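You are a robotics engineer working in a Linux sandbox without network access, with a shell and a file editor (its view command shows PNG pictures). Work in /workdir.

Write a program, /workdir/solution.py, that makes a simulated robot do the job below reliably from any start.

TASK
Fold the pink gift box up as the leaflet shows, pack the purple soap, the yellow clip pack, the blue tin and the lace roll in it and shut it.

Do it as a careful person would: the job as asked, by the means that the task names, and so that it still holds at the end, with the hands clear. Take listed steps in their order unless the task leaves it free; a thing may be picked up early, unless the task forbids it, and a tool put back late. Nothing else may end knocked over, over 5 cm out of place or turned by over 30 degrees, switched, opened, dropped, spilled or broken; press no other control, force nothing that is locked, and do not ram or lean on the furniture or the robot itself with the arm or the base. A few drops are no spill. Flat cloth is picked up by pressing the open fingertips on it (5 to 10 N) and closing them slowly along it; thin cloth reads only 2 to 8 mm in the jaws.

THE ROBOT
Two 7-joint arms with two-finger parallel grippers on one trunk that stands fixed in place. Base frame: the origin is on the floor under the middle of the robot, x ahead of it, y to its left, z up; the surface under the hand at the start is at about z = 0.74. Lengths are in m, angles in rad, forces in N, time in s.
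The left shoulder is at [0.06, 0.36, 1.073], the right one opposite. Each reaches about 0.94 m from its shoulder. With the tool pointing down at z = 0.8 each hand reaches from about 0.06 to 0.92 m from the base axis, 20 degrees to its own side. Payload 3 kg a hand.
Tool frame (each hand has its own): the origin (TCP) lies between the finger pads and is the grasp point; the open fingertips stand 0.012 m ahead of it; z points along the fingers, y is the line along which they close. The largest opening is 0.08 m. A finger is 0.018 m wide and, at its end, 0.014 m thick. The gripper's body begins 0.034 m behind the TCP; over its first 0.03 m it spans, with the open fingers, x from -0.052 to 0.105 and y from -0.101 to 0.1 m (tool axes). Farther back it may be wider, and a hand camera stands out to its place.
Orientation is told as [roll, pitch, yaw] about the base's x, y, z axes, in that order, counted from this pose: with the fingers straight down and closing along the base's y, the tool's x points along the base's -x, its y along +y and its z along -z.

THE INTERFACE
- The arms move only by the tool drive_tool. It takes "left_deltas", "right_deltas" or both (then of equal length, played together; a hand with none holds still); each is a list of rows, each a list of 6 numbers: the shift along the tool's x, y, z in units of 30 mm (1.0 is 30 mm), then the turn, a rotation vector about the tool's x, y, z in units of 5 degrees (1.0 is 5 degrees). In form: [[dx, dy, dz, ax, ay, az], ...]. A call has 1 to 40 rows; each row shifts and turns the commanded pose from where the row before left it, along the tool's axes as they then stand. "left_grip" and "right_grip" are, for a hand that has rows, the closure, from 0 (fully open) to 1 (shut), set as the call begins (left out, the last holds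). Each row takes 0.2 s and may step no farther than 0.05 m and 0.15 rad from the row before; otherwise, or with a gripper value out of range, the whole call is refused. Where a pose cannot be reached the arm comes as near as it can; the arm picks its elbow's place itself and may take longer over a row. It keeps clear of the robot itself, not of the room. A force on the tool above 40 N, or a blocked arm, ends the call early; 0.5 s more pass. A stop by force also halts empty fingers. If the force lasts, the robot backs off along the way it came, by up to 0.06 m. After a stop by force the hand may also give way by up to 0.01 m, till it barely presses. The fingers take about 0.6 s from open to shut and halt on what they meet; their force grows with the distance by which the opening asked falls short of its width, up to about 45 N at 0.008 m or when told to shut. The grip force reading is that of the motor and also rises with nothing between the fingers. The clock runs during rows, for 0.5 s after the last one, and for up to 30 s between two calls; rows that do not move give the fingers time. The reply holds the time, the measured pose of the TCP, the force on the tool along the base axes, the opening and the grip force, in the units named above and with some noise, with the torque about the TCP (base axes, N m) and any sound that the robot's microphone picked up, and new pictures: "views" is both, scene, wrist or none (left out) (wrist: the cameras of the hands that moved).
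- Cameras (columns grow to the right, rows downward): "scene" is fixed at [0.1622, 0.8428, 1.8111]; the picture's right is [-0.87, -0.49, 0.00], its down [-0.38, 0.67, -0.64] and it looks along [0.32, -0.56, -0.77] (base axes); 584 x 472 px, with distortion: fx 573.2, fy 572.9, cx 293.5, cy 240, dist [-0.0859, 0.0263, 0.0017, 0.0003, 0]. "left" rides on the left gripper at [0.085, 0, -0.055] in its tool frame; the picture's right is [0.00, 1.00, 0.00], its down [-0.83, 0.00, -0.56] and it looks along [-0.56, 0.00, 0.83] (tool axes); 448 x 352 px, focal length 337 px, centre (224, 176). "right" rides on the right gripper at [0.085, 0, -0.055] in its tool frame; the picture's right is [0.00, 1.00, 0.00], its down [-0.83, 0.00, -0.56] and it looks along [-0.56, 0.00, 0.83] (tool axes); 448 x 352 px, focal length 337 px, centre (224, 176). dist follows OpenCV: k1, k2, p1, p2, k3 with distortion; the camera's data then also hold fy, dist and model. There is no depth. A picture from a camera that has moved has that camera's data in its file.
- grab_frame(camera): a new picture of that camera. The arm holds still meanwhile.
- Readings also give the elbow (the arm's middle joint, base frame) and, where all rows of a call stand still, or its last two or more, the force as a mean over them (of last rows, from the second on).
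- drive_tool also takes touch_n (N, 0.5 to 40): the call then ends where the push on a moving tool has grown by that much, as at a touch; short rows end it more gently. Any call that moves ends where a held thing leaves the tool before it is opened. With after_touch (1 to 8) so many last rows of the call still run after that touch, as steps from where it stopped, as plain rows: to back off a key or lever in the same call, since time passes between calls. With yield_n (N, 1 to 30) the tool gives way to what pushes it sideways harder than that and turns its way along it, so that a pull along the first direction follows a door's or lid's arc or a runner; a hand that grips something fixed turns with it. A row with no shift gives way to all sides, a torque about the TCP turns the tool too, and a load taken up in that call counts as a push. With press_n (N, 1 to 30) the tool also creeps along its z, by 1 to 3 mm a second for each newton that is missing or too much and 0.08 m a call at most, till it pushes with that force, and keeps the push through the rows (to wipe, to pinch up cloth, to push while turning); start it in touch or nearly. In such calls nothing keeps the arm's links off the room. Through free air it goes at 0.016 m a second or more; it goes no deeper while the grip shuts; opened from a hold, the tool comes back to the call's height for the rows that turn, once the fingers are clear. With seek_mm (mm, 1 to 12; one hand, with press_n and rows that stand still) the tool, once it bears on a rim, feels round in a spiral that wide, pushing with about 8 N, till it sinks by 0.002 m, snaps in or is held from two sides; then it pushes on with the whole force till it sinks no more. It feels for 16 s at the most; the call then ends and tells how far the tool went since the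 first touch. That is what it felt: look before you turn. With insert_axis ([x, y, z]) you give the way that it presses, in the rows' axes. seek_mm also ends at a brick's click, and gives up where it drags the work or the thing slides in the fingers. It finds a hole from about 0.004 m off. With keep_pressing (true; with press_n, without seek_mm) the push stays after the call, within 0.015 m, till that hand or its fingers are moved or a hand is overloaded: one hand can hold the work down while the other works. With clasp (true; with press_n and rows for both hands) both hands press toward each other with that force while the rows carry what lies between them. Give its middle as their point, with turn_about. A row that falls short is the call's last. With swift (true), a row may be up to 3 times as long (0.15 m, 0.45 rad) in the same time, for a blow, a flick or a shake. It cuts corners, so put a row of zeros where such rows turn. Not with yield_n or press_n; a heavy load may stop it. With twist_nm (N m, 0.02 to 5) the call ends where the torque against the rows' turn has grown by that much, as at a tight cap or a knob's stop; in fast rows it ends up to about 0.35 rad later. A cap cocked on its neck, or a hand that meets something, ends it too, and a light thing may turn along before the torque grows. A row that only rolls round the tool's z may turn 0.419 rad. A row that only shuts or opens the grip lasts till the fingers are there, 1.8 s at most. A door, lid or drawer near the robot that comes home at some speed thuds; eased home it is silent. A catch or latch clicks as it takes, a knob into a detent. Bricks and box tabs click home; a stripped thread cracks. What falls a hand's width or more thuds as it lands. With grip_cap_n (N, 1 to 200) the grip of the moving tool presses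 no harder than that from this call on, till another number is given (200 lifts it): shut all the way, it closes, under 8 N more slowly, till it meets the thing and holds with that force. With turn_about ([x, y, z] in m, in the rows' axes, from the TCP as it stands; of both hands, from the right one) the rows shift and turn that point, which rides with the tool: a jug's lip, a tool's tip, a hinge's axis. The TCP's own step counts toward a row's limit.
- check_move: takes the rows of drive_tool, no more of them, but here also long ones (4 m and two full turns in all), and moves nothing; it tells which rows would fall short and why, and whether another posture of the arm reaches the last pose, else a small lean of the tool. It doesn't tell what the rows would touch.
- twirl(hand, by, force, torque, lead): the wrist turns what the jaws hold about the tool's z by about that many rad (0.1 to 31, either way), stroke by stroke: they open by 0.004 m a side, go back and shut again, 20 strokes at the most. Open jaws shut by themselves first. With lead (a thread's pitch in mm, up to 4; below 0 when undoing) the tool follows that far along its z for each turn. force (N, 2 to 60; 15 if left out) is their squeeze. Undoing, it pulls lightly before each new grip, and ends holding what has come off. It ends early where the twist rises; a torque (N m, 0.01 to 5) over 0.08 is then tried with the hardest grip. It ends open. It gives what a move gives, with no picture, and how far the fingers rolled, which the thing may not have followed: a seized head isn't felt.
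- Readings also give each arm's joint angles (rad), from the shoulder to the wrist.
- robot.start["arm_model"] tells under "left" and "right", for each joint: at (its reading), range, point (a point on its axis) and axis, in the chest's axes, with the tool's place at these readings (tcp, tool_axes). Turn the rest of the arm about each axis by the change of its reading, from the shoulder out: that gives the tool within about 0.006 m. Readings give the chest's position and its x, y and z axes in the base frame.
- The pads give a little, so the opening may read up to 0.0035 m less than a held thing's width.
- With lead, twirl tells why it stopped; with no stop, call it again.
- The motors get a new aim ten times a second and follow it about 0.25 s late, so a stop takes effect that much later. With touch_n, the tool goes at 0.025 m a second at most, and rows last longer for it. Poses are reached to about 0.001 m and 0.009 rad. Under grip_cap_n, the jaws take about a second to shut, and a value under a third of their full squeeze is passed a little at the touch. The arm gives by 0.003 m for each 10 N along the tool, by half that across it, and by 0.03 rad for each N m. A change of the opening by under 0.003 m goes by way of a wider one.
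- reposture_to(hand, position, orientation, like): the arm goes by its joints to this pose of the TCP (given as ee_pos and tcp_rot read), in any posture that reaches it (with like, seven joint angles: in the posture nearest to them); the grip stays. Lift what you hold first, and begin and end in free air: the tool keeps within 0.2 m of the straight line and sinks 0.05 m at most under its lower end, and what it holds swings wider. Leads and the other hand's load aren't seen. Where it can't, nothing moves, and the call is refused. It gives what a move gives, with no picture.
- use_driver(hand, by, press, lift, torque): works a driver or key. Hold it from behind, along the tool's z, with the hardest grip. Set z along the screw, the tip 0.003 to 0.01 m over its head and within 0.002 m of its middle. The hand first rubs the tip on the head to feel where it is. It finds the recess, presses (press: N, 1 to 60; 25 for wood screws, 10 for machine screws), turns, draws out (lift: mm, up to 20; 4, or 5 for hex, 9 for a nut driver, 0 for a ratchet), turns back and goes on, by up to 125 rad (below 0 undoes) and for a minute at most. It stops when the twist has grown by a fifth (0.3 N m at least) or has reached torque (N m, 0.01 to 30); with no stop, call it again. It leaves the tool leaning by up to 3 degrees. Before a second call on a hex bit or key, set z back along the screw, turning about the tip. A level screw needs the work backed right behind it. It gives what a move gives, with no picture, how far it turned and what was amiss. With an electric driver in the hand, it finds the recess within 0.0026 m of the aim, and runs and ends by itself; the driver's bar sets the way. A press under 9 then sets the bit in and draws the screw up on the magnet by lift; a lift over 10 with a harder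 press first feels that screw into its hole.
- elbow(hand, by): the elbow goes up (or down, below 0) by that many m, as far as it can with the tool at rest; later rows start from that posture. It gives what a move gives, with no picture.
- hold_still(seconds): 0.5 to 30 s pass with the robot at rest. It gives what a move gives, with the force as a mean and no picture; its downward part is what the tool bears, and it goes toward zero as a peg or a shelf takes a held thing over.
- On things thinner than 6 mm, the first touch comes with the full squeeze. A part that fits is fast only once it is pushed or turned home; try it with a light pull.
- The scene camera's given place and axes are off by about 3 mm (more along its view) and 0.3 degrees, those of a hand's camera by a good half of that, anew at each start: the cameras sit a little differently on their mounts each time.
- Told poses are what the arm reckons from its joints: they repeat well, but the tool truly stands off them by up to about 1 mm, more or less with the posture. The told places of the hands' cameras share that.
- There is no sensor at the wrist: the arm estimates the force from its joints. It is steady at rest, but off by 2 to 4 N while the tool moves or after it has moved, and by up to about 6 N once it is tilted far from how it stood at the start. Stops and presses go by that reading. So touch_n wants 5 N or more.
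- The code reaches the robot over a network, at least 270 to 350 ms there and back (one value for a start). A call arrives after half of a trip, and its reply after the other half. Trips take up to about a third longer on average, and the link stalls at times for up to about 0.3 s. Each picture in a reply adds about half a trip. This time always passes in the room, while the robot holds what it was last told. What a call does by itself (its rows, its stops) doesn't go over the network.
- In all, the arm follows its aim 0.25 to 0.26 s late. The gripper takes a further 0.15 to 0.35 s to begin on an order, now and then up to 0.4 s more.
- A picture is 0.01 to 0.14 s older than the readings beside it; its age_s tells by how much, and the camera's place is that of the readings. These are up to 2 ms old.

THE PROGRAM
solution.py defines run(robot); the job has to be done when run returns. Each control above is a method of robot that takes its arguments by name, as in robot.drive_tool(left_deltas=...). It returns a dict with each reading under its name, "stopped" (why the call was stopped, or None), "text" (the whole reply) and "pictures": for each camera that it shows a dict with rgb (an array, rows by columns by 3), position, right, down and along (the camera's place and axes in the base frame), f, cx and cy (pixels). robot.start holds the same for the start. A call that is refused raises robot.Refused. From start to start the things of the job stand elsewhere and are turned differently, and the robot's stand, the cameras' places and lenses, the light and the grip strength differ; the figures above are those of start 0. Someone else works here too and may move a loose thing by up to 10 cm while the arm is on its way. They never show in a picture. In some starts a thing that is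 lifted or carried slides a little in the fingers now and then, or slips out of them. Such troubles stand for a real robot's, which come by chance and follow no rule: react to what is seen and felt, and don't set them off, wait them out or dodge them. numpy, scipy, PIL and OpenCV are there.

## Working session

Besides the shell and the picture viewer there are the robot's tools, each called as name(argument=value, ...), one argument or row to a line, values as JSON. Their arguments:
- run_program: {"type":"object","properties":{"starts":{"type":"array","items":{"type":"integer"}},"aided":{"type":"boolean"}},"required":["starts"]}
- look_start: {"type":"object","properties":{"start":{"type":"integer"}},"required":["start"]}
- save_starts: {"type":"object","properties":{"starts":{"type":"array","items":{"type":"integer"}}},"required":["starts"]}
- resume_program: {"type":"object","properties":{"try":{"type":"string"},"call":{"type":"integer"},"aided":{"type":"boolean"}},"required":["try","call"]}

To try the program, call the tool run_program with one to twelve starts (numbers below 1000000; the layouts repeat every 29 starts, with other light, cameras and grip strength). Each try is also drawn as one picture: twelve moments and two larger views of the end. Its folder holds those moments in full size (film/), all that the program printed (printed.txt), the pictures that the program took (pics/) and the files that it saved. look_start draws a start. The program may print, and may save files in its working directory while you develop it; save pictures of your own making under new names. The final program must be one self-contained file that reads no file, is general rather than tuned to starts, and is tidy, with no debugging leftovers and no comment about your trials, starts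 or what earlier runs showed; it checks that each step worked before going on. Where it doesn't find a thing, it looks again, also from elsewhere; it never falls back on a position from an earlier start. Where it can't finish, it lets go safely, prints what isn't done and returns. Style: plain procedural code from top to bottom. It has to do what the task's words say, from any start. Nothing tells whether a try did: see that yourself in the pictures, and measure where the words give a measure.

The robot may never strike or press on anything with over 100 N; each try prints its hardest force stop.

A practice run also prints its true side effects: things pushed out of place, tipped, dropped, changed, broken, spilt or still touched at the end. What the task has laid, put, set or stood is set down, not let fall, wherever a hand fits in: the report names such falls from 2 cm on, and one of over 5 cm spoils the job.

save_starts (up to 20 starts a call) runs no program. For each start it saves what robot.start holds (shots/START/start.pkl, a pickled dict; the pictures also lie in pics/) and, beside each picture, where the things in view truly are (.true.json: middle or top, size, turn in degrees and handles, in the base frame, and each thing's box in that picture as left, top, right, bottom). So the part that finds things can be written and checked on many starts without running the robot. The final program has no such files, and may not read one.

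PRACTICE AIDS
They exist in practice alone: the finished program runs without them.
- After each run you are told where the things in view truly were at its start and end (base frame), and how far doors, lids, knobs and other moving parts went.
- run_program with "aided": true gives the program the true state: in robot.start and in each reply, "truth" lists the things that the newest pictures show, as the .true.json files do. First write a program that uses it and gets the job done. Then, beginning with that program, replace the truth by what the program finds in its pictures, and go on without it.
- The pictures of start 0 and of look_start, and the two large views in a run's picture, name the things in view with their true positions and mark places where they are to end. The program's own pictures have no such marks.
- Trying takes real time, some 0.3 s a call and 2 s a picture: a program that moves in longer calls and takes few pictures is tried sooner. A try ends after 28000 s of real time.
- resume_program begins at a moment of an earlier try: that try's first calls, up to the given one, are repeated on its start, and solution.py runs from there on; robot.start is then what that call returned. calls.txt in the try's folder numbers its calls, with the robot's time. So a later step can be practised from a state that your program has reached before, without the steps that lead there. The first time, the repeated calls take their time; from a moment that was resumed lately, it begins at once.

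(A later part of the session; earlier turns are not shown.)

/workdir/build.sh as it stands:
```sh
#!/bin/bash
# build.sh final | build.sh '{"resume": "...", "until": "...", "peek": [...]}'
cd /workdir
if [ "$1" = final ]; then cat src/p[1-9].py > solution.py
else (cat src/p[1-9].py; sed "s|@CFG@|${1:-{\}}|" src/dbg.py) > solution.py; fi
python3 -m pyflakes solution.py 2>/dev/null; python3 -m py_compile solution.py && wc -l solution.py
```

```bash
cd /workdir; cat src/p2.py
```

```text
# ---------------------------------------------------------------- the card

CARD = 3.0
NAME_OF = {1: "right", -1: "left"}


def rectangle(u0, u1, v0, v1):
    return [(u0, v0), (u1, v0), (u1, v1), (u0, v1)]


def describe_panels():
    """For each panel: its parent, a point of its crease, the way it runs from there, its outline."""
    panels = {
        "base": (None, None, None, rectangle(-91.5, 91.5, -66.6, 66.6)),
        "front wall": ("base", (0, -66.7), (0, -1), rectangle(-93, 93, -115.7, -66.7)),
        "wall top": ("front wall", (0, -115.7), (0, -1), rectangle(-89, 89, -122.2, -115.7)),
        "inner wall": ("wall top", (0, -122.2), (0, -1), [
            (86.5, -169), (89, -122.2), (-89, -122.2), (-86.5, -169), (-67, -169), (-67, -172),
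            (-33, -172), (-33, -169), (33, -169), (33, -172), (67, -172), (67, -169)]),
        "back wall": ("base", (0, 66.6), (0, 1), rectangle(-91.5, 91.5, 66.6, 115.5)),
        "lid": ("back wall", (0, 115.5), (0, 1), rectangle(-88.2, 88.2, 115.5, 238.4)),
        "flap": ("lid", (0, 238.4), (0, 1), [(-82, 238.4), (82, 238.4), (71, 280), (-71, 280)]),
    }
    for s, name in NAME_OF.items():
        def placed(outline):
            return [(s * u, v) for u, v in outline[::s]]
        side = name + " side"
        panels[side] = ("base", (s * 91.5, 0), (s, 0), placed(rectangle(91.5, 141, -64, 64)))
        panels[name + " front ear"] = (side, (0, -63), (0, -1), placed(
            [(95, -123), (128, -123), (139, -102), (139, -63), (95, -63)]))
        panels[name + " back ear"] = (side, (0, 63), (0, 1), placed(
            [(95, 63), (139, 63), (139, 100), (128, 120), (95, 120)]))
        panels[name + " wing"] = ("lid", (s * 87.5, 0), (s, 0), placed(
            [(87.5, 120.3), (101.5, 127.5), (114.4, 141), (128.2, 167), (128.2, 217), (87.5, 232.3)]))
    return panels


PANELS = describe_panels()


def panel_frames(place, angles):
    """Where each panel is, in the base frame."""
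    frames = {}
    for name, (parent, crease, way, _) in PANELS.items():
        if parent is None:
            frames[name] = on_table(place)
        else:
            axis = np.array([way[1], -way[0], 0.0])
            frames[name] = frames[parent] @ turned_about((*crease, CARD / 2), axis * angles[name])
    return frames


def outline(name, z, spacing=None):
    """A panel's corners at that height, or points along its edges with their outward normals."""
    corners = np.array([(u, v, z) for u, v in PANELS[name][3]], float)
    if spacing is None:
        return corners
    points, normals = [], []
    for a, b in zip(corners, np.roll(corners, -1, 0)):
        length = np.linalg.norm(b - a)
        count = max(1, int(length / spacing))
        points += [a + (b - a) * (k + 0.5) / count for k in range(count)]
        normals += [np.cross(b - a, (0, 0, 1)) / length] * count
    return np.array(points), np.array(normals)


EDGE_POINTS = {(name, z): outline(name, z, 4.0) for name in PANELS for z in (0.0, CARD)}


# ---------------------------------------------------------------- pictures

HAND_BLOCKS = [((-22, 22), (-103, 103), (-110, -32)), ((-54, 107), (-22, 22), (-97, -43)),
               ((-75, 75), (-90, 90), (-330, -105))]
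LOAD_BLOCK = ((-38, 38), (-38, 38), (-2, 23))


def block_corners(block):
    return np.array([(x, y, z) for x in block[0] for y in block[1] for z in block[2]], float)


def camera(view, mount=None):
    mount = state.mount[view.hand] if mount is None else mount
    return view.told @ frame(mount[:3], mount[3:])


def pixels(view, points, eye=None):
    eye = camera(view) if eye is None else eye
    seen = (points - eye[:3, 3]) @ eye[:3, :3]
    return view.focal * seen[..., :2] / np.maximum(seen[..., 2:], 5) + view.centre


def on_plane(view, spots, z):
    """Where the rays through these pixels meet the level plane z over the table."""
    eye = camera(view)
    rays = np.insert((spots - view.centre) / view.focal, 2, 1, axis=-1) @ eye[:3, :3].T
    return eye[:3, 3] + rays * (TABLE_Z + z - eye[2, 3]) / np.minimum(rays[..., 2:], -0.01)


def fill(image, spots, value):
    cv2.fillPoly(image, [np.round(np.clip(spots, -4000, 4000) * 16).astype(np.int32)], value, shift=4)


def sample(image, spots):
    """The image's values at these pixels, 0 outside it."""
    return cv2.remap(image, spots.astype(np.float32), None, cv2.INTER_LINEAR, borderValue=0)


def make_view(hand, picture):
    """A hand camera's picture with its geometry, its colours and the part the hands leave free."""
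    told = frame(np.array(picture["position"]) * 1000)
    told[:3, :3] = np.column_stack([picture["right"], picture["down"], picture["along"]])
    view = SimpleNamespace(hand=hand, told=told, focal=picture["f"],
                           centre=np.array([picture["cx"], picture["cy"]]) - 0.5)
    rgb = cv2.GaussianBlur(picture["rgb"].astype(np.float32), (0, 0), 0.6)
    if hand not in state.white:
        state.white[hand] = table_colour(rgb)
    view.rgb = rgb / state.white[hand]
    red, green, blue = np.moveaxis(view.rgb, 2, 0)
    view.tint = red + 0.7 * blue - 1.7 * green
    view.pink = np.clip(((view.tint - 3) / (green + 10) - 0.08) / 0.2, 0, 1) * (blue < 1.1 * red + 2)
    view.free = np.ones(red.shape, np.uint8)
    for owner in HANDS:
        gap = opening(owner) / 2
        blocks = [((-12, 10), (s * (gap - 3), s * (gap + 27)), (-45, 13)) for s in (-1, 1)]
        blocks += [LOAD_BLOCK] * state.pinching[owner]
        for block in blocks + (HAND_BLOCKS if owner != hand else []):
            corners = apply(tool_pose(owner), block_corners(block))
            if ((corners - told[:3, 3]) @ told[:3, 2]).min() > 5:
                fill(view.free, cv2.convexHull(pixels(view, corners).astype(np.float32))[:, 0], 0)
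    grid = np.stack(np.meshgrid(np.arange(red.shape[1]), np.arange(red.shape[0])), -1)
    view.rays = np.insert((grid - view.centre) / view.focal, 2, 1, axis=-1).astype(np.float32)
    view.ground = on_plane(view, grid, 0)
    return view


def table_colour(rgb):
    """The commonest hue among a picture's bright pixels, as factors on red, green and blue."""
    bright = rgb[rgb[..., 1] > 0.6 * np.percentile(rgb[..., 1], 90)] + 1
    hues = np.log(bright / bright[:, 1:2])
    counts, reds, blues = np.histogram2d(hues[:, 0], hues[:, 2], 50, [(-0.3, 0.3)] * 2)
    i, j = np.unravel_index(cv2.GaussianBlur(counts, (0, 0), 1.5).argmax(), counts.shape)
    near = np.abs(hues - (reds[i], 0, blues[j])).max(1) < 0.06
    return np.exp(np.median(hues[near], 0)).astype(np.float32)


def new_views():
    return [make_view(hand, picture) for hand, picture in state.reply["pictures"].items() if hand in HANDS]


MAP_CORNER, MAP_CELL = (100, -560), 4.0


def plan_grid(cell):
    """Points that cover the table, rows along x and columns along y."""
    xs, ys = np.arange(MAP_CORNER[0], 1000, cell), np.arange(MAP_CORNER[1], 800, cell)
    return np.stack(np.meshgrid(xs, ys, indexing="ij"), -1)


def from_above(view, image, grid, z=0.0):
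    points = np.concatenate([grid, np.full(grid.shape[:2] + (1,), TABLE_Z + z)], -1)
    return sample(image.astype(np.float32), pixels(view, points))


def plain_background(view):
    """The pixels behind which there is only the table, so that pink there is the box."""
    x, y = view.ground[..., 0], view.ground[..., 1]
    return (x > state.edge + 3) & (x < state.edge + TABLE_DEPTH + 10) & (y > -340) & (y < 750)


# ---------------------------------------------------------------- finding the box

BACKGROUND, CUT_EDGE = -1, -2


def draw(view, place, angles):
    """For each pixel the number of the panel whose pink face shows there, and each panel's face."""
    into_camera = np.linalg.inv(camera(view))
    labels = np.full(view.free.shape, BACKGROUND, np.int16)
    nearness = np.zeros(view.free.shape, np.float32)
    shown = {}
    for number, (name, pose) in enumerate(panel_frames(place, angles).items()):
        low, high = (apply(into_camera @ pose, outline(name, z)) for z in (0.0, CARD))
        shown[name] = CARD if (high[0] - low[0]) @ high[0] < 0 else 0.0
        faces = [(number, high), (number, low[::-1])]
        faces += [(CUT_EDGE, np.array([low[k - 1], low[k], high[k], high[k - 1]])) for k in range(len(low))]
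        for label, corners in faces:
            (ax, ay, az), (bx, by, bz) = corners[1] - corners[0], corners[2] - corners[1]
            normal = np.array([ay * bz - az * by, az * bx - ax * bz, ax * by - ay * bx])
            if normal @ corners[0] > -1e-6 or corners[:, 2].max() < 5:
                continue
            spots = view.focal * corners[:, :2] / np.maximum(corners[:, 2:], 5) + view.centre
            left, top = np.maximum(spots.min(0), 0).astype(int)
            right, bottom = np.maximum(spots.max(0) + 2, 0).astype(int)
            window = np.s_[top:bottom, left:right]
            inside = np.zeros(labels[window].shape, np.uint8)
            if inside.size:
                fill(inside, spots - (left, top), 1)
                near = view.rays[window] @ (normal / (normal @ corners[0])).astype(np.float32)
                near *= 1.002 if label >= 0 else 1.0
                front = (inside > 0) & (near > nearness[window])
                nearness[window][front] = near[front]
                labels[window][front] = label
    return labels, shown


def known_pixels(view, labels):
    """The pixels whose colour the drawing can tell."""
    known = (view.free > 0) & (plain_background(view) | (labels != BACKGROUND))
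    if state.packing:
        corners = apply(box_frame(), block_corners(((-88, 88), (-58, 66), (3, 30))))
        inside = np.zeros(labels.shape, np.uint8)
        fill(inside, cv2.convexHull(pixels(view, corners).astype(np.float32))[:, 0], 1)
        known &= (inside == 0) | (labels < 0) | (view.pink > 0.5)
    return known


def agreement(views, place, angles):
    """Pink pixels that the box so drawn explains, less those it wrongly claims."""
    total = 0.0
    for view in views:
        labels = draw(view, place, angles)[0]
        gain = np.where(plain_background(view), 2 * view.pink - 1, view.pink - 1) * view.free
        total += gain[labels >= 0].sum()
    return total


def mismatch(views, sliver=5):
    """The share of the box's picture that disagrees with its drawing, slivers of so many pixels aside."""
    wrong = area = 0
    for view in views:
        labels = draw(view, state.place, state.angles)[0]
        known = known_pixels(view, labels)
        differs = (known & (np.abs((labels >= 0) - view.pink) > 0.7)).astype(np.uint8)
        wrong += cv2.morphologyEx(differs, cv2.MORPH_OPEN, np.ones((sliver, sliver), np.uint8)).sum()
        area += (known & (labels >= 0)).sum()
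    return wrong / (area + 3000)


def edge_matches(view, reach):
    """For points on the panels' outlines, the nearby pixel where the pink ends."""
    labels, shown = draw(view, state.place, state.angles)
    known = known_pixels(view, labels)
    bare = (known & (labels < 0)).astype(np.float32)
    offsets = np.arange(-reach - 2, reach + 2.1, 0.5)
    matches = []
    for number, (name, pose) in enumerate(panel_frames(state.place, state.angles).items()):
        points, outward = EDGE_POINTS[name, shown[name]]
        spots = pixels(view, apply(pose, points))
        along = pixels(view, apply(pose, points + np.cross(outward, (0, 0, 1)))) - spots
        across = pixels(view, apply(pose, points + outward)) - spots
        normals = along[:, ::-1] * (1, -1) / (np.linalg.norm(along, axis=1, keepdims=True) + 1e-9)
        normals *= np.sign((normals * across).sum(1))[:, None]
        line = spots[:, None] + offsets[:, None] * normals[:, None]
        face = (known & (labels == number)).astype(np.float32)
        good = sample(face, (spots - 2 * normals)[:, None])[:, 0] > 0.7
        good &= sample(bare, (spots + 1.5 * normals)[:, None])[:, 0] > 0.5
        good &= sample(view.free.astype(np.float32), line).min(1) > 0.9
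        tint, pink = sample(view.tint, line), sample(view.pink, line)
        fall = (tint[:, 2:-6] - tint[:, 6:-2]) / (np.abs(tint[:, :-8]) + 3) * (pink[:, :-8] > 0.5)
        best = (fall * (1 - 0.3 * np.abs(offsets[4:-4]) / reach))[:, 1:-1].argmax(1) + 1
        before, peak, after = (fall[np.arange(len(best)), best + k] for k in (-1, 0, 1))
        fine = np.clip((before - after) / np.minimum(before - 2 * peak + after, -1e-3) / 2, -1, 1)
        found = spots + (offsets[4:-4][best] + fine / 2)[:, None] * normals
        good &= peak > 0.25
        if good.any():
            matches.append((name, points[good], normals[good], found[good]))
    return matches


def fit(views, loose=(), calibrate=False, reaches=(10, 6, 4, 3), give=20.0):
    """Refine the box's place, the angles named and, if asked, the cameras' mounts."""
    def unpack(values):
        angles = dict(state.angles, **dict(zip(loose, values[3:])))
        mounts = dict(zip(HANDS, values[-12:].reshape(2, 6))) if calibrate else state.mount
        return values[:3], angles, mounts

    def errors(values):
        place, angles, mounts = unpack(values)
        frames = panel_frames(place, angles)
        parts = [np.zeros(0)]
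        for view, found in zip(views, matches):
            eye = camera(view, mounts[view.hand])
            parts += [((pixels(view, apply(frames[name], points), eye) - spots) * normals).sum(1)
                      for name, points, normals, spots in found]
        return np.concatenate(parts)

    values = np.array([*state.place, *(state.angles[name] for name in loose)], float)
    prior, doubt = values.copy(), [give, give, give / 2] + [3] * len(loose)
    if calibrate:
        values = np.concatenate([values] + [state.mount[hand] for hand in HANDS])
        prior = np.append(prior, np.zeros(12))
        doubt += [0.4, 0.4, 0.4, 0.04, 0.04, 0.04] * 2
    stiffness = 1 / np.array(doubt) ** 2
    for reach in reaches:
        matches = [edge_matches(view, reach) for view in views]
        now = errors(values)
        slopes = np.column_stack([(errors(values + 0.05 * one) - now) / 0.05 for one in np.eye(len(values))])
        change = np.zeros(len(values))
        for scale in (reach, reach / 2, reach / 4, reach / 4):
            weights = 1 / (1 + ((now + slopes @ change) / scale) ** 2) ** 2
            change = np.linalg.solve(slopes.T * weights @ slopes + np.diag(stiffness),
                                     stiffness * (prior - values) - slopes.T * weights @ now)
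        values = values + change
        values[3:3 + len(loose)] = np.maximum(values[3:3 + len(loose)], -1)
        state.place, state.angles, state.mount = unpack(values)


def search(views, yaws, half=95):
    """Put the box where its shadow from each camera best covers the pink, among these yaws."""
    grid = plan_grid(MAP_CELL)
    gains = [from_above(view, np.where(plain_background(view), 2 * view.pink - 1, view.pink - 1) * view.free, grid)
             for view in views]
    best = -np.inf
    for yaw in yaws:
        frames = panel_frames((*state.place[:2], yaw), state.angles)
        score = 0
        for view, gain in zip(views, gains):
            eye, shadow = camera(view)[:3, 3], np.zeros((2 * half + 1,) * 2, np.float32)
            for name, pose in frames.items():
                rays = apply(pose, outline(name, CARD / 2)) - eye
                ground = eye + rays * (TABLE_Z - eye[2]) / np.minimum(rays[:, 2:], -20)
                fill(shadow, (ground[:, 1::-1] - state.place[1::-1]) / MAP_CELL + half, 1)
            score = score + cv2.filter2D(gain, -1, shadow, borderType=cv2.BORDER_CONSTANT)
        if score.max() > best:
            best, place = score.max(), (*grid[np.unravel_index(score.argmax(), score.shape)], yaw)
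    state.place = np.array(place, float)


def scan(views, choices):
    """Take the set of angles, among these and the present ones, that agrees best with the pictures."""
    options = [state.angles] + [dict(state.angles, **choice) for choice in choices]
    state.angles = max(options, key=lambda angles: agreement(views, state.place, angles))


def find_table_edge(views):
    """The x at which the dark floor gives way to the table."""
    grid = plan_grid(2.0)
    rise, count = 0, 0
    for view in views:
        light = from_above(view, np.log(view.rgb[..., 1] + 15), grid)
        free = from_above(view, view.free, grid) > 0.9
        both = free[6:] & free[:-6]
        rise = rise + (np.clip(light[6:] - light[:-6], -0.6, 0.6) * both).sum(1)
        count = count + both.sum(1)
    rise = cv2.GaussianBlur(rise / (count + 60), (0, 0), 2.0).ravel()
    return grid[3 + rise[:230].argmax(), 0, 0]


# ---------------------------------------------------------------- finding the goods

def good_kind(size, across, drop, slot, zone):
    """Its size, the size that the jaws span, where it is set down, where it is pushed and the room it may take."""
    return SimpleNamespace(size=size, round=size[0] == size[1], across=across, drop=drop, slot=slot, zone=zone)


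GOODS = {"yellow clip pack": good_kind((40, 70, 17), 40, (33, 6), (59, 6), ((31, -46), (85, 62))),
         "lace roll": good_kind((48, 48, 18), 48, (-32, 27), (-56, 32), ((-85, 1), (-24, 64))),
         "blue tin": good_kind((48, 48, 18), 48, (-32, -22), (-56, -17), ((-85, -47), (-24, 64))),
         "purple soap": good_kind((44, 66, 18), 66, (4, 8), (4, 8), ((-85, -46), (85, 62)))}
BOARD_TOP = 8.0
CORE_RADIUS = 5.5


def circle(radius, z, count=24):
    angles = np.arange(count) * 360 / count
    return np.column_stack([radius * cos(angles), radius * sin(angles), np.full(count, z)])


def good_rim(name, z, inset=0):
    width, length, _ = GOODS[name].size
    if GOODS[name].round:
        return circle(width / 2 - inset, z)
    return block_corners(((inset - width / 2, width / 2 - inset), (inset - length / 2, length / 2 - inset), (z,)))


def colour_masks(view):
    """Which pixels show each good's colour and the board's; the lace roll is known by its tan core.

    Glare makes a colour paler, but leaves its hue.
    """
    hue, saturation, value = np.moveaxis(cv2.cvtColor(view.rgb, cv2.COLOR_RGB2HSV), 2, 0)

    def coloured(low, high, least):
        return (hue > low) & (hue < high) & (saturation > least + 3 / (value + 1))

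    return {"purple soap": coloured(245, 290, 0.12), "blue tin": coloured(205, 242, 0.12),
            "yellow clip pack": coloured(41, 70, 0.16) | coloured(28, 70, 0.58),
            "lace roll": coloured(12, 50, 0.12), "board": coloured(22, 50, 0.18), "white": ~coloured(-1, 361, 0.13)}


def share(view, mask, points):
    """The share of these points that the mask covers in the picture."""
    return sample(mask.astype(np.float32), pixels(view, points)[None]).mean()


def in_box(spot):
    """A spot of the table in the box frame, and whether it is between the walls."""
    u, v, _ = apply(np.linalg.inv(box_frame()), (*spot[:2], TABLE_Z))
    return np.array([u, v]), abs(u) < 90 and abs(v) < 64


def fit_good(name, view, hull, level):
    """The place (x, y, yaw) of a good whose top, and maybe its sides, span this hull, and the misfit."""
    height = level + GOODS[name].size[2]
    if name == "lace roll":
        top = solid = circle(CORE_RADIUS, height)
    else:
        top = good_rim(name, height - 0.5, 0.8)
        solid = np.vstack([top, good_rim(name, level + 1, 0.8)])
    ways = circle(1, 0)[:, :2].T
    seen = (hull @ ways).max(0) + 0.5

    def errors(place):
        least, most = ((pixels(view, apply(on_table(place), points)) @ ways).max(0) for points in (top, solid))
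        return seen - np.clip(seen, least, most)

    spot = on_plane(view, (hull.min(0) + hull.max(0)) / 2, height)
    best = min((least_squares(errors, (*spot[:2], yaw), loss="soft_l1", max_nfev=15) for yaw in (1, 61, 121)),
               key=lambda result: result.cost)
    return best.x, np.sqrt((best.fun ** 2).mean()) * np.linalg.norm(spot - camera(view)[:3, 3]) / view.focal


def sight(name, view):
    """Where a good lies flat in this picture: its place and the height of what it lies on, or None."""
    masks, height = colour_masks(view), GOODS[name].size[2]
    mask = cv2.morphologyEx((masks[name] & (view.rgb.max(2) > 20)).astype(np.uint8), cv2.MORPH_OPEN, np.ones((3, 3)))
    count, parts = cv2.connectedComponents(cv2.dilate(mask, np.ones((5, 5) if name == "lace roll" else (11, 11))))
    clear = cv2.erode(view.free, np.ones((3, 3)), borderValue=0) > 0
    found = []
    for number in range(1, count):
        blob = (parts == number) & (mask > 0)
        if blob.sum() < 30 or not clear[blob].all():
            continue
        hull = cv2.convexHull(np.argwhere(blob)[:, ::-1].astype(np.float32))[:, 0]
        spot = on_plane(view, (hull.min(0) + hull.max(0)) / 2, height + 4)
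        if not state.edge < spot[0] < state.edge + TABLE_DEPTH + 10:
            continue
        pale = masks["white"] & (view.rgb[..., 2] > 1.3 * np.median(view.rgb[..., 2][blob]))
        if name == "lace roll" and share(view, pale, spot + circle(15, 0)) < 0.85:
            continue
        on_board = share(view, masks["board"], spot + circle(38, -height)) > 0.25
        level = CARD if in_box(spot)[1] else BOARD_TOP * on_board
        place, misfit = fit_good(name, view, hull, level)
        if misfit < 2.0:
            found.append((misfit, SimpleNamespace(place=place, level=level)))
    return min(found, key=lambda one: one[0])[1] if found else None


def map_obstacles(views):
    """Note how far each spot of the table is from the board and the goods; False if none is seen."""
    grid = plan_grid(MAP_CELL)
    taken = np.zeros(grid.shape[:2], np.uint8)
    for view in views:
        masks = [mask for name, mask in colour_masks(view).items() if name not in ("lace roll", "white")]
        coloured = np.any(masks, 0) & (view.rgb.max(2) > 45) & (view.free > 0)
        taken |= from_above(view, coloured, grid, 10) > 0.5
    taken &= (grid[..., 0] > state.edge) & (grid[..., 0] < state.edge + TABLE_DEPTH + 10)
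    taken = cv2.morphologyEx(taken, cv2.MORPH_OPEN, np.ones((3, 3), np.uint8))
    parts = cv2.findContours(taken, cv2.RETR_EXTERNAL, cv2.CHAIN_APPROX_SIMPLE)[0]
    for part in parts:
        cv2.fillConvexPoly(taken, cv2.convexHull(part), 1)
    if taken.sum() * MAP_CELL ** 2 < 20000:
        return False
    state.board = grid[taken > 0].mean(0)
    state.room = MAP_CELL * (cv2.distanceTransform(1 - taken, cv2.DIST_L2, 5)
                             - cv2.distanceTransform(taken, cv2.DIST_L2, 5))
    return True
```

```bash
cd /workdir; sed -i 's/LOAD_BLOCK = ((-38, 38), (-38, 38), (-2, 23))/LOAD_BLOCK = ((-38, 38), (-38, 38), (-5, 23))/' src/p2.py; ./build.sh '{}'
```

```text
1901 solution.py
```

run_program(
  starts=[29,31,35,67,39,40,42,46,47,48,49,50],
  aided=true,
)

```text
start 29: the program ran to its end; ended at 1123 s after 383 calls; force stops 0; side effects: none; picture: runs/088_start29/film.png
truly, at the start (base frame, m): pink gift box middle [0.49, 0.182, 0.741], turned -12.0 degrees; purple soap middle [0.723, -0.079, 0.757], turned -89.0 degrees; pink gift box inside top [0.49, 0.184, 0.743], turned -12.0 degrees; yellow clip pack middle [0.725, -0.163, 0.756], turned -89.0 degrees; blue tin middle [0.634, -0.165, 0.757], turned -89.0 degrees; lace roll middle [0.632, -0.081, 0.757], turned -89.0 degrees; pink gift box front wall middle [0.47, 0.093, 0.741], turned to -0.0 degrees (shut 90.0, open 0.0); pink gift box back wall middle [0.509, 0.271, 0.741], turned to -0.0 degrees (shut 90.0, open 0.0); pink gift box right side middle [0.603, 0.158, 0.741], turned to 0.0 degrees (shut 90.0, open 0.0); pink gift box wall top middle [0.464, 0.065, 0.741], turned to -0.0 degrees (shut 90.0, open 0.0); pink gift box left side middle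 [0.376, 0.206, 0.741], turned to 0.0 degrees (shut 90.0, open 0.0); pink gift box right front ear middle [0.584, 0.067, 0.741], turned to -0.0 degrees (shut 90.0, open 0.0); pink gift box inner wall middle [0.459, 0.039, 0.741], turned to -0.0 degrees (shut 90.0, open 0.0); pink gift box right back ear middle [0.622, 0.246, 0.741], turned to 0.0 degrees (shut 90.0, open 0.0); pink gift box left front ear middle [0.357, 0.116, 0.741], turned to -0.0 degrees (shut 90.0, open 0.0); pink gift box left back ear middle [0.395, 0.295, 0.741], turned to 0.0 degrees (shut 90.0, open 0.0)
truly, at the end (base frame, m): pink gift box middle [0.489, 0.08, 0.741], turned -72.0 degrees; pink gift box left lid wing middle [0.465, 0.165, 0.772], turned to 87.8 degrees (shut 90.0, open 0.0); pink gift box right lid wing middle [0.52, -0.002, 0.772], turned to 87.8 degrees (shut 90.0, open 0.0); pink gift box right side middle [0.517, -0.007, 0.766], turned to 89.8 degrees (shut 90.0, open 0.0); pink gift box left side middle [0.461, 0.167, 0.766], turned to 89.4 degrees (shut 90.0, open 0.0); pink gift box right front ear middle [0.448, 0.001, 0.766], turned to 89.6 degrees (shut 90.0, open 0.0); pink gift box left back ear middle [0.529, 0.161, 0.766], turned to 89.5 degrees (shut 90.0, open 0.0); pink gift box wall top middle [0.429, 0.06, 0.791], turned to 81.7 degrees (shut 90.0, open 0.0); pink gift box lid middle [0.495, 0.082, 0.791], turned to 91.7 degrees (shut 90.0, open 0.0); pink gift box lid flap middle [0.44, 0.064, 0.771], turned to 98.5 degrees (shut 90.0, open 0.0); pink gift box inner wall middle [0.432, 0.062, 0.767], turned to 97.3 degrees (shut 90.0, open 0.0); pink gift box front wall middle [0.426, 0.059, 0.766], turned to 89.5 degrees (shut 90.0, open 0.0); pink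 gift box back wall middle [0.553, 0.101, 0.766], turned to 88.2 degrees (shut 90.0, open 0.0); board of goods middle [0.681, -0.122, 0.744], turned -89.0 degrees
truly, parts that move: pink gift box front wall turns from 90 (shut) to 0 (open) degrees: -0 at the start, -0.2 to 90.6 on the way, 89.5 at the end; pink gift box back wall turns from 90 (shut) to 0 (open) degrees: -0 at the start, -0.6 to 90.5 on the way, 88.2 at the end; pink gift box right side turns from 90 (shut) to 0 (open) degrees: 0 at the start, 0 to 134.5 on the way, 89.8 at the end; pink gift box wall top turns from 90 (shut) to 0 (open) degrees: -0 at the start, -0 to 98.3 on the way, 81.7 at the end; pink gift box left side turns from 90 (shut) to 0 (open) degrees: 0 at the start, 0 to 136.3 on the way, 89.4 at the end; pink gift box right front ear turns from 90 (shut) to 0 (open) degrees: -0 at the start, -0.6 to 154.3 on the way, 89.6 at the end; pink gift box inner wall turns from 90 (shut) to 0 (open) degrees: -0 at the start, -0 to 109.1 on the way, 97.3 at the end; pink gift box right back ear turns from 90 (shut) to 0 (open) degrees: 0 at the start, -0.5 to 148.3 on the way, 89.5 at the end
purple soap: stopped in row 10 (right hand): the held thing left the tool; the commanded pose is now the measured one
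The box is folded, packed and shut.

start 31: the program ran to its end; ended at 1080 s after 363 calls; force stops 0; side effects: none; picture: runs/088_start31/film.png
truly, at the start (base frame, m): pink gift box middle [0.531, 0.086, 0.741], turned -102.0 degrees; purple soap middle [0.638, -0.267, 0.757], turned 89.0 degrees; pink gift box inside top [0.533, 0.085, 0.743], turned -102.0 degrees; yellow clip pack middle [0.64, -0.183, 0.756], turned 89.0 degrees; blue tin middle [0.731, -0.185, 0.757], turned 89.0 degrees; lace roll middle [0.729, -0.269, 0.757], turned 89.0 degrees; board of goods middle [0.682, -0.226, 0.744], turned 89.0 degrees; pink gift box left side middle [0.555, 0.199, 0.741], turned to 0.0 degrees (shut 90.0, open 0.0); pink gift box back wall middle [0.62, 0.067, 0.741], turned to -0.0 degrees (shut 90.0, open 0.0); pink gift box left back ear middle [0.644, 0.18, 0.741], turned to 0.0 degrees (shut 90.0, open 0.0); pink gift box front wall middle [0.442, 0.104, 0.741], turned to -0.0 degrees (shut 90.0, open 0.0); pink gift box left front ear middle [0.465, 0.218, 0.741], turned to -0.0 degrees (shut 90.0, open 0.0); pink gift box lid middle [0.705, 0.049, 0.741], turned to -0.0 degrees (shut 90.0, open 0.0); pink gift box left lid wing middle [0.729, 0.151, 0.741], turned to 0.0 degrees (shut 90.0, open 0.0); pink gift box wall top middle [0.415, 0.11, 0.741], turned to -0.0 degrees (shut 90.0, open 0.0); pink gift box right side middle [0.507, -0.028, 0.741], turned to 0.0 degrees (shut 90.0, open 0.0)
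truly, at the end (base frame, m): pink gift box middle [0.473, 0.091, 0.741], turned -72.0 degrees; pink gift box left lid wing middle [0.448, 0.175, 0.772], turned to 87.8 degrees (shut 90.0, open 0.0); pink gift box right lid wing middle [0.501, 0.008, 0.772], turned to 87.7 degrees (shut 90.0, open 0.0); pink gift box left side middle [0.445, 0.178, 0.766], turned to 89.7 degrees (shut 90.0, open 0.0); pink gift box right side middle [0.501, 0.003, 0.766], turned to 89.3 degrees (shut 90.0, open 0.0); pink gift box left back ear middle [0.514, 0.171, 0.766], turned to 90.0 degrees (shut 90.0, open 0.0); pink gift box right front ear middle [0.431, 0.012, 0.766], turned to 89.6 degrees (shut 90.0, open 0.0); pink gift box wall top middle [0.412, 0.072, 0.791], turned to 82.4 degrees (shut 90.0, open 0.0); pink gift box lid middle [0.477, 0.092, 0.79], turned to 89.7 degrees (shut 90.0, open 0.0); pink gift box lid flap middle [0.423, 0.075, 0.77], turned to 102.4 degrees (shut 90.0, open 0.0); pink gift box inner wall middle [0.416, 0.073, 0.767], turned to 96.7 degrees (shut 90.0, open 0.0); pink gift box front wall middle [0.409, 0.071, 0.766], turned to 89.5 degrees (shut 90.0, open 0.0); pink gift box back wall middle [0.536, 0.111, 0.766], turned to 90.5 degrees (shut 90.0, open 0.0); board of goods middle [0.682, -0.226, 0.744], turned 89.0 degrees
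truly, parts that move: pink gift box left side turns from 90 (shut) to 0 (open) degrees: 0 at the start, 0 to 136.2 on the way, 89.7 at the end; pink gift box back wall turns from 90 (shut) to 0 (open) degrees: -0 at the start, -0.7 to 90.5 on the way, 90.5 at the end; pink gift box left back ear turns from 90 (shut) to 0 (open) degrees: 0 at the start, -3.5 to 149.8 on the way, 90 at the end; pink gift box front wall turns from 90 (shut) to 0 (open) degrees: -0 at the start, -0.3 to 90.5 on the way, 89.5 at the end; pink gift box left front ear turns from 90 (shut) to 0 (open) degrees: -0 at the start, -3.5 to 151.5 on the way, 89.6 at the end; pink gift box lid turns from 90 (shut) to 0 (open) degrees: -0 at the start, -0.1 to 89.7 on the way, 89.7 at the end; pink gift box left lid wing turns from 90 (shut) to 0 (open) degrees: 0 at the start, 0 to 95.7 on the way, 87.8 at the end; pink gift box wall top turns from 90 (shut) to 0 (open) degrees: -0 at the start, -0 to 98.3 on the way, 82.4 at the end
The box is folded, packed and shut.

start 35: the program ran to its end; ended at 1133 s after 376 calls; force stops 0; side effects: none; picture: runs/088_start35/film.png
truly, at the start (base frame, m): pink gift box middle [0.417, 0.019, 0.741], turned -61.0 degrees; purple soap middle [0.442, -0.229, 0.757], turned -53.0 degrees; pink gift box inside top [0.418, 0.02, 0.743], turned -61.0 degrees; yellow clip pack middle [0.493, -0.296, 0.756], turned -53.0 degrees; blue tin middle [0.42, -0.351, 0.757], turned -53.0 degrees; lace roll middle [0.369, -0.283, 0.757], turned -53.0 degrees; pink gift box right lid wing middle [0.625, 0.013, 0.741], turned to 0.0 degrees (shut 90.0, open 0.0); pink gift box right back ear middle [0.552, -0.039, 0.741], turned to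 0.0 degrees (shut 90.0, open 0.0); box leaflet middle [0.873, 0.019, 0.873], turned -93.0 degrees; board of goods middle [0.433, -0.288, 0.744], turned -53.0 degrees; pink gift box lid middle [0.572, 0.104, 0.741], turned to -0.0 degrees (shut 90.0, open 0.0); pink gift box lid flap middle [0.644, 0.143, 0.741], turned to 0.0 degrees (shut 90.0, open 0.0); pink gift box back wall middle [0.497, 0.063, 0.741], turned to -0.0 degrees (shut 90.0, open 0.0); pink gift box right side middle [0.472, -0.083, 0.741], turned to 0.0 degrees (shut 90.0, open 0.0); pink gift box left lid wing middle [0.525, 0.198, 0.741], turned to 0.0 degrees (shut 90.0, open 0.0); pink gift box left back ear middle [0.441, 0.165, 0.741], turned to 0.0 degrees (shut 90.0, open 0.0)
truly, at the end (base frame, m): pink gift box middle [0.475, 0.095, 0.741], turned -69.0 degrees; pink gift box left lid wing middle [0.447, 0.178, 0.772], turned to 87.7 degrees (shut 90.0, open 0.0); pink gift box left side middle [0.443, 0.181, 0.766], turned to 89.3 degrees (shut 90.0, open 0.0); pink gift box right front ear middle [0.438, 0.014, 0.766], turned to 89.6 degrees (shut 90.0, open 0.0); pink gift box right lid wing middle [0.509, 0.014, 0.772], turned to 87.7 degrees (shut 90.0, open 0.0); pink gift box right side middle [0.507, 0.009, 0.766], turned to 89.3 degrees (shut 90.0, open 0.0); pink gift box wall top middle [0.416, 0.073, 0.791], turned to 81.2 degrees (shut 90.0, open 0.0); pink gift box lid middle [0.481, 0.097, 0.79], turned to 92.0 degrees (shut 90.0, open 0.0); pink gift box lid flap middle [0.426, 0.077, 0.769], turned to 99.2 degrees (shut 90.0, open 0.0); pink gift box inner wall middle [0.419, 0.074, 0.767], turned to 97.8 degrees (shut 90.0, open 0.0); pink gift box front wall middle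 [0.412, 0.071, 0.766], turned to 89.5 degrees (shut 90.0, open 0.0); pink gift box back wall middle [0.538, 0.118, 0.766], turned to 88.6 degrees (shut 90.0, open 0.0); board of goods middle [0.433, -0.288, 0.744], turned -53.0 degrees; box leaflet middle [0.873, 0.019, 0.873], turned -93.0 degrees
truly, parts that move: pink gift box right lid wing turns from 90 (shut) to 0 (open) degrees: 0 at the start, 0 to 97.8 on the way, 87.7 at the end; pink gift box right back ear turns from 90 (shut) to 0 (open) degrees: 0 at the start, -3.3 to 149.9 on the way, 89.2 at the end; pink gift box lid turns from 90 (shut) to 0 (open) degrees: -0 at the start, -0.1 to 92 on the way, 92 at the end; pink gift box lid flap turns from 90 (shut) to 0 (open) degrees: 0 at the start, 0 to 172 on the way, 99.2 at the end; pink gift box back wall turns from 90 (shut) to 0 (open) degrees: -0 at the start, -0.8 to 90.5 on the way, 88.6 at the end; pink gift box right side turns from 90 (shut) to 0 (open) degrees: 0 at the start, 0 to 136.1 on the way, 89.3 at the end; pink gift box left lid wing turns from 90 (shut) to 0 (open) degrees: 0 at the start, 0 to 96.4 on the way, 87.7 at the end; pink gift box left back ear turns from 90 (shut) to 0 (open) degrees: 0 at the start, -0.6 to 149.2 on the way, 91.2 at the end
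The box is folded, packed and shut.

start 67: the program ran to its end; ended at 1145 s after 378 calls; force stops 0; side effects: none; picture: runs/088_start67/film.png
truly, at the start (base frame, m): pink gift box middle [0.546, 0.177, 0.741], turned 119.0 degrees; purple soap middle [0.493, -0.081, 0.757], turned -30.0 degrees; pink gift box inside top [0.545, 0.176, 0.743], turned 119.0 degrees; yellow clip pack middle [0.565, -0.123, 0.756], turned -30.0 degrees; blue tin middle [0.52, -0.202, 0.757], turned -30.0 degrees; lace roll middle [0.447, -0.16, 0.757], turned -30.0 degrees; pink gift box front wall middle [0.626, 0.221, 0.741], turned to -0.0 degrees (shut 90.0, open 0.0); pink gift box wall top middle [0.65, 0.235, 0.741], turned to -0.0 degrees (shut 90.0, open 0.0); pink gift box inner wall middle [0.674, 0.248, 0.741], turned to 0.0 degrees (shut 90.0, open 0.0); pink gift box right front ear middle [0.57, 0.323, 0.741], turned to -0.0 degrees (shut 90.0, open 0.0); pink gift box left front ear middle [0.683, 0.121, 0.741], turned to -0.0 degrees (shut 90.0, open 0.0); pink gift box right side middle [0.49, 0.278, 0.741], turned to 0.0 degrees (shut 90.0, open 0.0); pink gift box left side middle [0.603, 0.076, 0.741], turned to -0.0 degrees (shut 90.0, open 0.0); board of goods middle [0.507, -0.139, 0.744], turned -30.0 degrees; pink gift box back wall middle [0.467, 0.133, 0.741], turned to -0.0 degrees (shut 90.0, open 0.0); pink gift box right back ear middle [0.411, 0.234, 0.741], turned to 0.0 degrees (shut 90.0, open 0.0)
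truly, at the end (base frame, m): pink gift box middle [0.469, 0.117, 0.741], turned -74.0 degrees; pink gift box left lid wing middle [0.447, 0.202, 0.772], turned to 87.7 degrees (shut 90.0, open 0.0); pink gift box right lid wing middle [0.496, 0.033, 0.772], turned to 87.8 degrees (shut 90.0, open 0.0); pink gift box left side middle [0.444, 0.205, 0.766], turned to 89.2 degrees (shut 90.0, open 0.0); pink gift box right side middle [0.495, 0.029, 0.766], turned to 89.5 degrees (shut 90.0, open 0.0); pink gift box left back ear middle [0.512, 0.196, 0.766], turned to 89.8 degrees (shut 90.0, open 0.0); pink gift box right front ear middle [0.426, 0.039, 0.766], turned to 89.6 degrees (shut 90.0, open 0.0); pink gift box wall top middle [0.408, 0.099, 0.791], turned to 82.7 degrees (shut 90.0, open 0.0); board of goods middle [0.507, -0.139, 0.744], turned -30.0 degrees; pink gift box lid middle [0.474, 0.118, 0.79], turned to 90.0 degrees (shut 90.0, open 0.0); pink gift box lid flap middle [0.419, 0.102, 0.77], turned to 102.2 degrees (shut 90.0, open 0.0); pink gift box inner wall middle [0.412, 0.1, 0.767], turned to 96.4 degrees (shut 90.0, open 0.0); pink gift box front wall middle [0.405, 0.098, 0.766], turned to 89.5 degrees (shut 90.0, open 0.0); pink gift box back wall middle [0.533, 0.135, 0.766], turned to 90.3 degrees (shut 90.0, open 0.0)
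truly, parts that move: pink gift box front wall turns from 90 (shut) to 0 (open) degrees: -0 at the start, -0.2 to 90.5 on the way, 89.5 at the end; pink gift box wall top turns from 90 (shut) to 0 (open) degrees: -0 at the start, -0 to 98 on the way, 82.7 at the end; pink gift box inner wall turns from 90 (shut) to 0 (open) degrees: 0 at the start, 0 to 108.2 on the way, 96.4 at the end; pink gift box right front ear turns from 90 (shut) to 0 (open) degrees: -0 at the start, -2.1 to 151.1 on the way, 89.6 at the end; pink gift box left front ear turns from 90 (shut) to 0 (open) degrees: -0 at the start, -1.8 to 152.1 on the way, 89.6 at the end; pink gift box right side turns from 90 (shut) to 0 (open) degrees: 0 at the start, 0 to 135.2 on the way, 89.5 at the end; pink gift box left side turns from 90 (shut) to 0 (open) degrees: -0 at the start, -0 to 135.2 on the way, 89.2 at the end; pink gift box back wall turns from 90 (shut) to 0 (open) degrees: -0 at the start, -0.6 to 90.5 on the way, 90.3 at the end
The box is folded, packed and shut.

start 39: the program ran to its end; ended at 1092 s after 365 calls; force stops 0; side effects: none; picture: runs/088_start39/film.png
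truly, at the start (base frame, m): pink gift box middle [0.468, 0.231, 0.741], turned -75.0 degrees; purple soap middle [0.567, -0.197, 0.757], turned -132.0 degrees; pink gift box inside top [0.47, 0.232, 0.743], turned -75.0 degrees; yellow clip pack middle [0.51, -0.259, 0.756], turned -132.0 degrees; blue tin middle [0.443, -0.198, 0.757], turned -132.0 degrees; lace roll middle [0.499, -0.136, 0.757], turned -132.0 degrees; pink gift box back wall middle [0.556, 0.255, 0.741], turned to -0.0 degrees (shut 90.0, open 0.0); pink gift box lid middle [0.64, 0.277, 0.741], turned to -0.0 degrees (shut 90.0, open 0.0); pink gift box right back ear middle [0.586, 0.143, 0.741], turned to 0.0 degrees (shut 90.0, open 0.0); board of goods middle [0.507, -0.199, 0.744], turned -132.0 degrees; pink gift box right side middle [0.498, 0.119, 0.741], turned to 0.0 degrees (shut 90.0, open 0.0); pink gift box left back ear middle [0.526, 0.367, 0.741], turned to 0.0 degrees (shut 90.0, open 0.0); pink gift box right lid wing middle [0.669, 0.176, 0.741], turned to 0.0 degrees (shut 90.0, open 0.0); pink gift box left side middle [0.438, 0.344, 0.741], turned to 0.0 degrees (shut 90.0, open 0.0); pink gift box left lid wing middle [0.615, 0.379, 0.741], turned to 0.0 degrees (shut 90.0, open 0.0); pink gift box front wall middle [0.38, 0.208, 0.741], turned to -0.0 degrees (shut 90.0, open 0.0)
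truly, at the end (base frame, m): pink gift box middle [0.488, 0.087, 0.741], turned -70.0 degrees; pink gift box left lid wing middle [0.46, 0.17, 0.772], turned to 87.8 degrees (shut 90.0, open 0.0); pink gift box right lid wing middle [0.519, 0.005, 0.772], turned to 87.8 degrees (shut 90.0, open 0.0); pink gift box left side middle [0.457, 0.173, 0.766], turned to 89.7 degrees (shut 90.0, open 0.0); pink gift box right side middle [0.518, 0.0, 0.766], turned to 89.7 degrees (shut 90.0, open 0.0); pink gift box left back ear middle [0.526, 0.168, 0.766], turned to 89.8 degrees (shut 90.0, open 0.0); pink gift box right front ear middle [0.449, 0.007, 0.766], turned to 89.6 degrees (shut 90.0, open 0.0); pink gift box wall top middle [0.428, 0.065, 0.791], turned to 81.6 degrees (shut 90.0, open 0.0); pink gift box lid middle [0.492, 0.088, 0.79], turned to 90.2 degrees (shut 90.0, open 0.0); board of goods middle [0.507, -0.199, 0.744], turned -132.0 degrees; pink gift box lid flap middle [0.438, 0.069, 0.77], turned to 99.9 degrees (shut 90.0, open 0.0); pink gift box inner wall middle [0.431, 0.067, 0.767], turned to 97.5 degrees (shut 90.0, open 0.0); pink gift box front wall middle [0.425, 0.064, 0.766], turned to 89.5 degrees (shut 90.0, open 0.0); pink gift box back wall middle [0.55, 0.109, 0.766], turned to 90.2 degrees (shut 90.0, open 0.0)
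truly, parts that move: pink gift box back wall turns from 90 (shut) to 0 (open) degrees: -0 at the start, -0.5 to 90.5 on the way, 90.2 at the end; pink gift box lid turns from 90 (shut) to 0 (open) degrees: -0 at the start, -0.1 to 90.2 on the way, 90.2 at the end; pink gift box right back ear turns from 90 (shut) to 0 (open) degrees: 0 at the start, -2.1 to 149.3 on the way, 89.5 at the end; pink gift box right side turns from 90 (shut) to 0 (open) degrees: 0 at the start, 0 to 135.4 on the way, 89.7 at the end; pink gift box left back ear turns from 90 (shut) to 0 (open) degrees: 0 at the start, -2 to 149.7 on the way, 89.8 at the end; pink gift box right lid wing turns from 90 (shut) to 0 (open) degrees: 0 at the start, 0 to 95.6 on the way, 87.8 at the end; pink gift box left side turns from 90 (shut) to 0 (open) degrees: 0 at the start, 0 to 135.4 on the way, 89.7 at the end; pink gift box left lid wing turns from 90 (shut) to 0 (open) degrees: 0 at the start, 0 to 95.2 on the way, 87.8 at the end
The box is folded, packed and shut.

start 40: the program ran to its end; ended at 1227 s after 412 calls; force stops 0; side effects: none; picture: runs/088_start40/film.png
truly, at the start (base frame, m): pink gift box middle [0.506, 0.131, 0.741], turned -24.0 degrees; purple soap middle [0.37, -0.289, 0.757], turned 88.0 degrees; pink gift box inside top [0.506, 0.132, 0.743], turned -24.0 degrees; yellow clip pack middle [0.373, -0.205, 0.756], turned 88.0 degrees; blue tin middle [0.464, -0.208, 0.757], turned 88.0 degrees; lace roll middle [0.461, -0.292, 0.757], turned 88.0 degrees; pink gift box front wall middle [0.469, 0.047, 0.741], turned to -0.0 degrees (shut 90.0, open 0.0); pink gift box wall top middle [0.458, 0.022, 0.741], turned to -0.0 degrees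 (shut 90.0, open 0.0); pink gift box inner wall middle [0.446, -0.003, 0.741], turned to -0.0 degrees (shut 90.0, open 0.0); pink gift box left front ear middle [0.362, 0.093, 0.741], turned to -0.0 degrees (shut 90.0, open 0.0); pink gift box left side middle [0.4, 0.178, 0.741], turned to 0.0 degrees (shut 90.0, open 0.0); pink gift box right front ear middle [0.574, -0.001, 0.741], turned to -0.0 degrees (shut 90.0, open 0.0); pink gift box right side middle [0.612, 0.084, 0.741], turned to 0.0 degrees (shut 90.0, open 0.0); pink gift box back wall middle [0.543, 0.214, 0.741], turned to -0.0 degrees (shut 90.0, open 0.0); board of goods middle [0.414, -0.248, 0.744], turned 88.0 degrees; pink gift box left back ear middle [0.436, 0.261, 0.741], turned to 0.0 degrees (shut 90.0, open 0.0)
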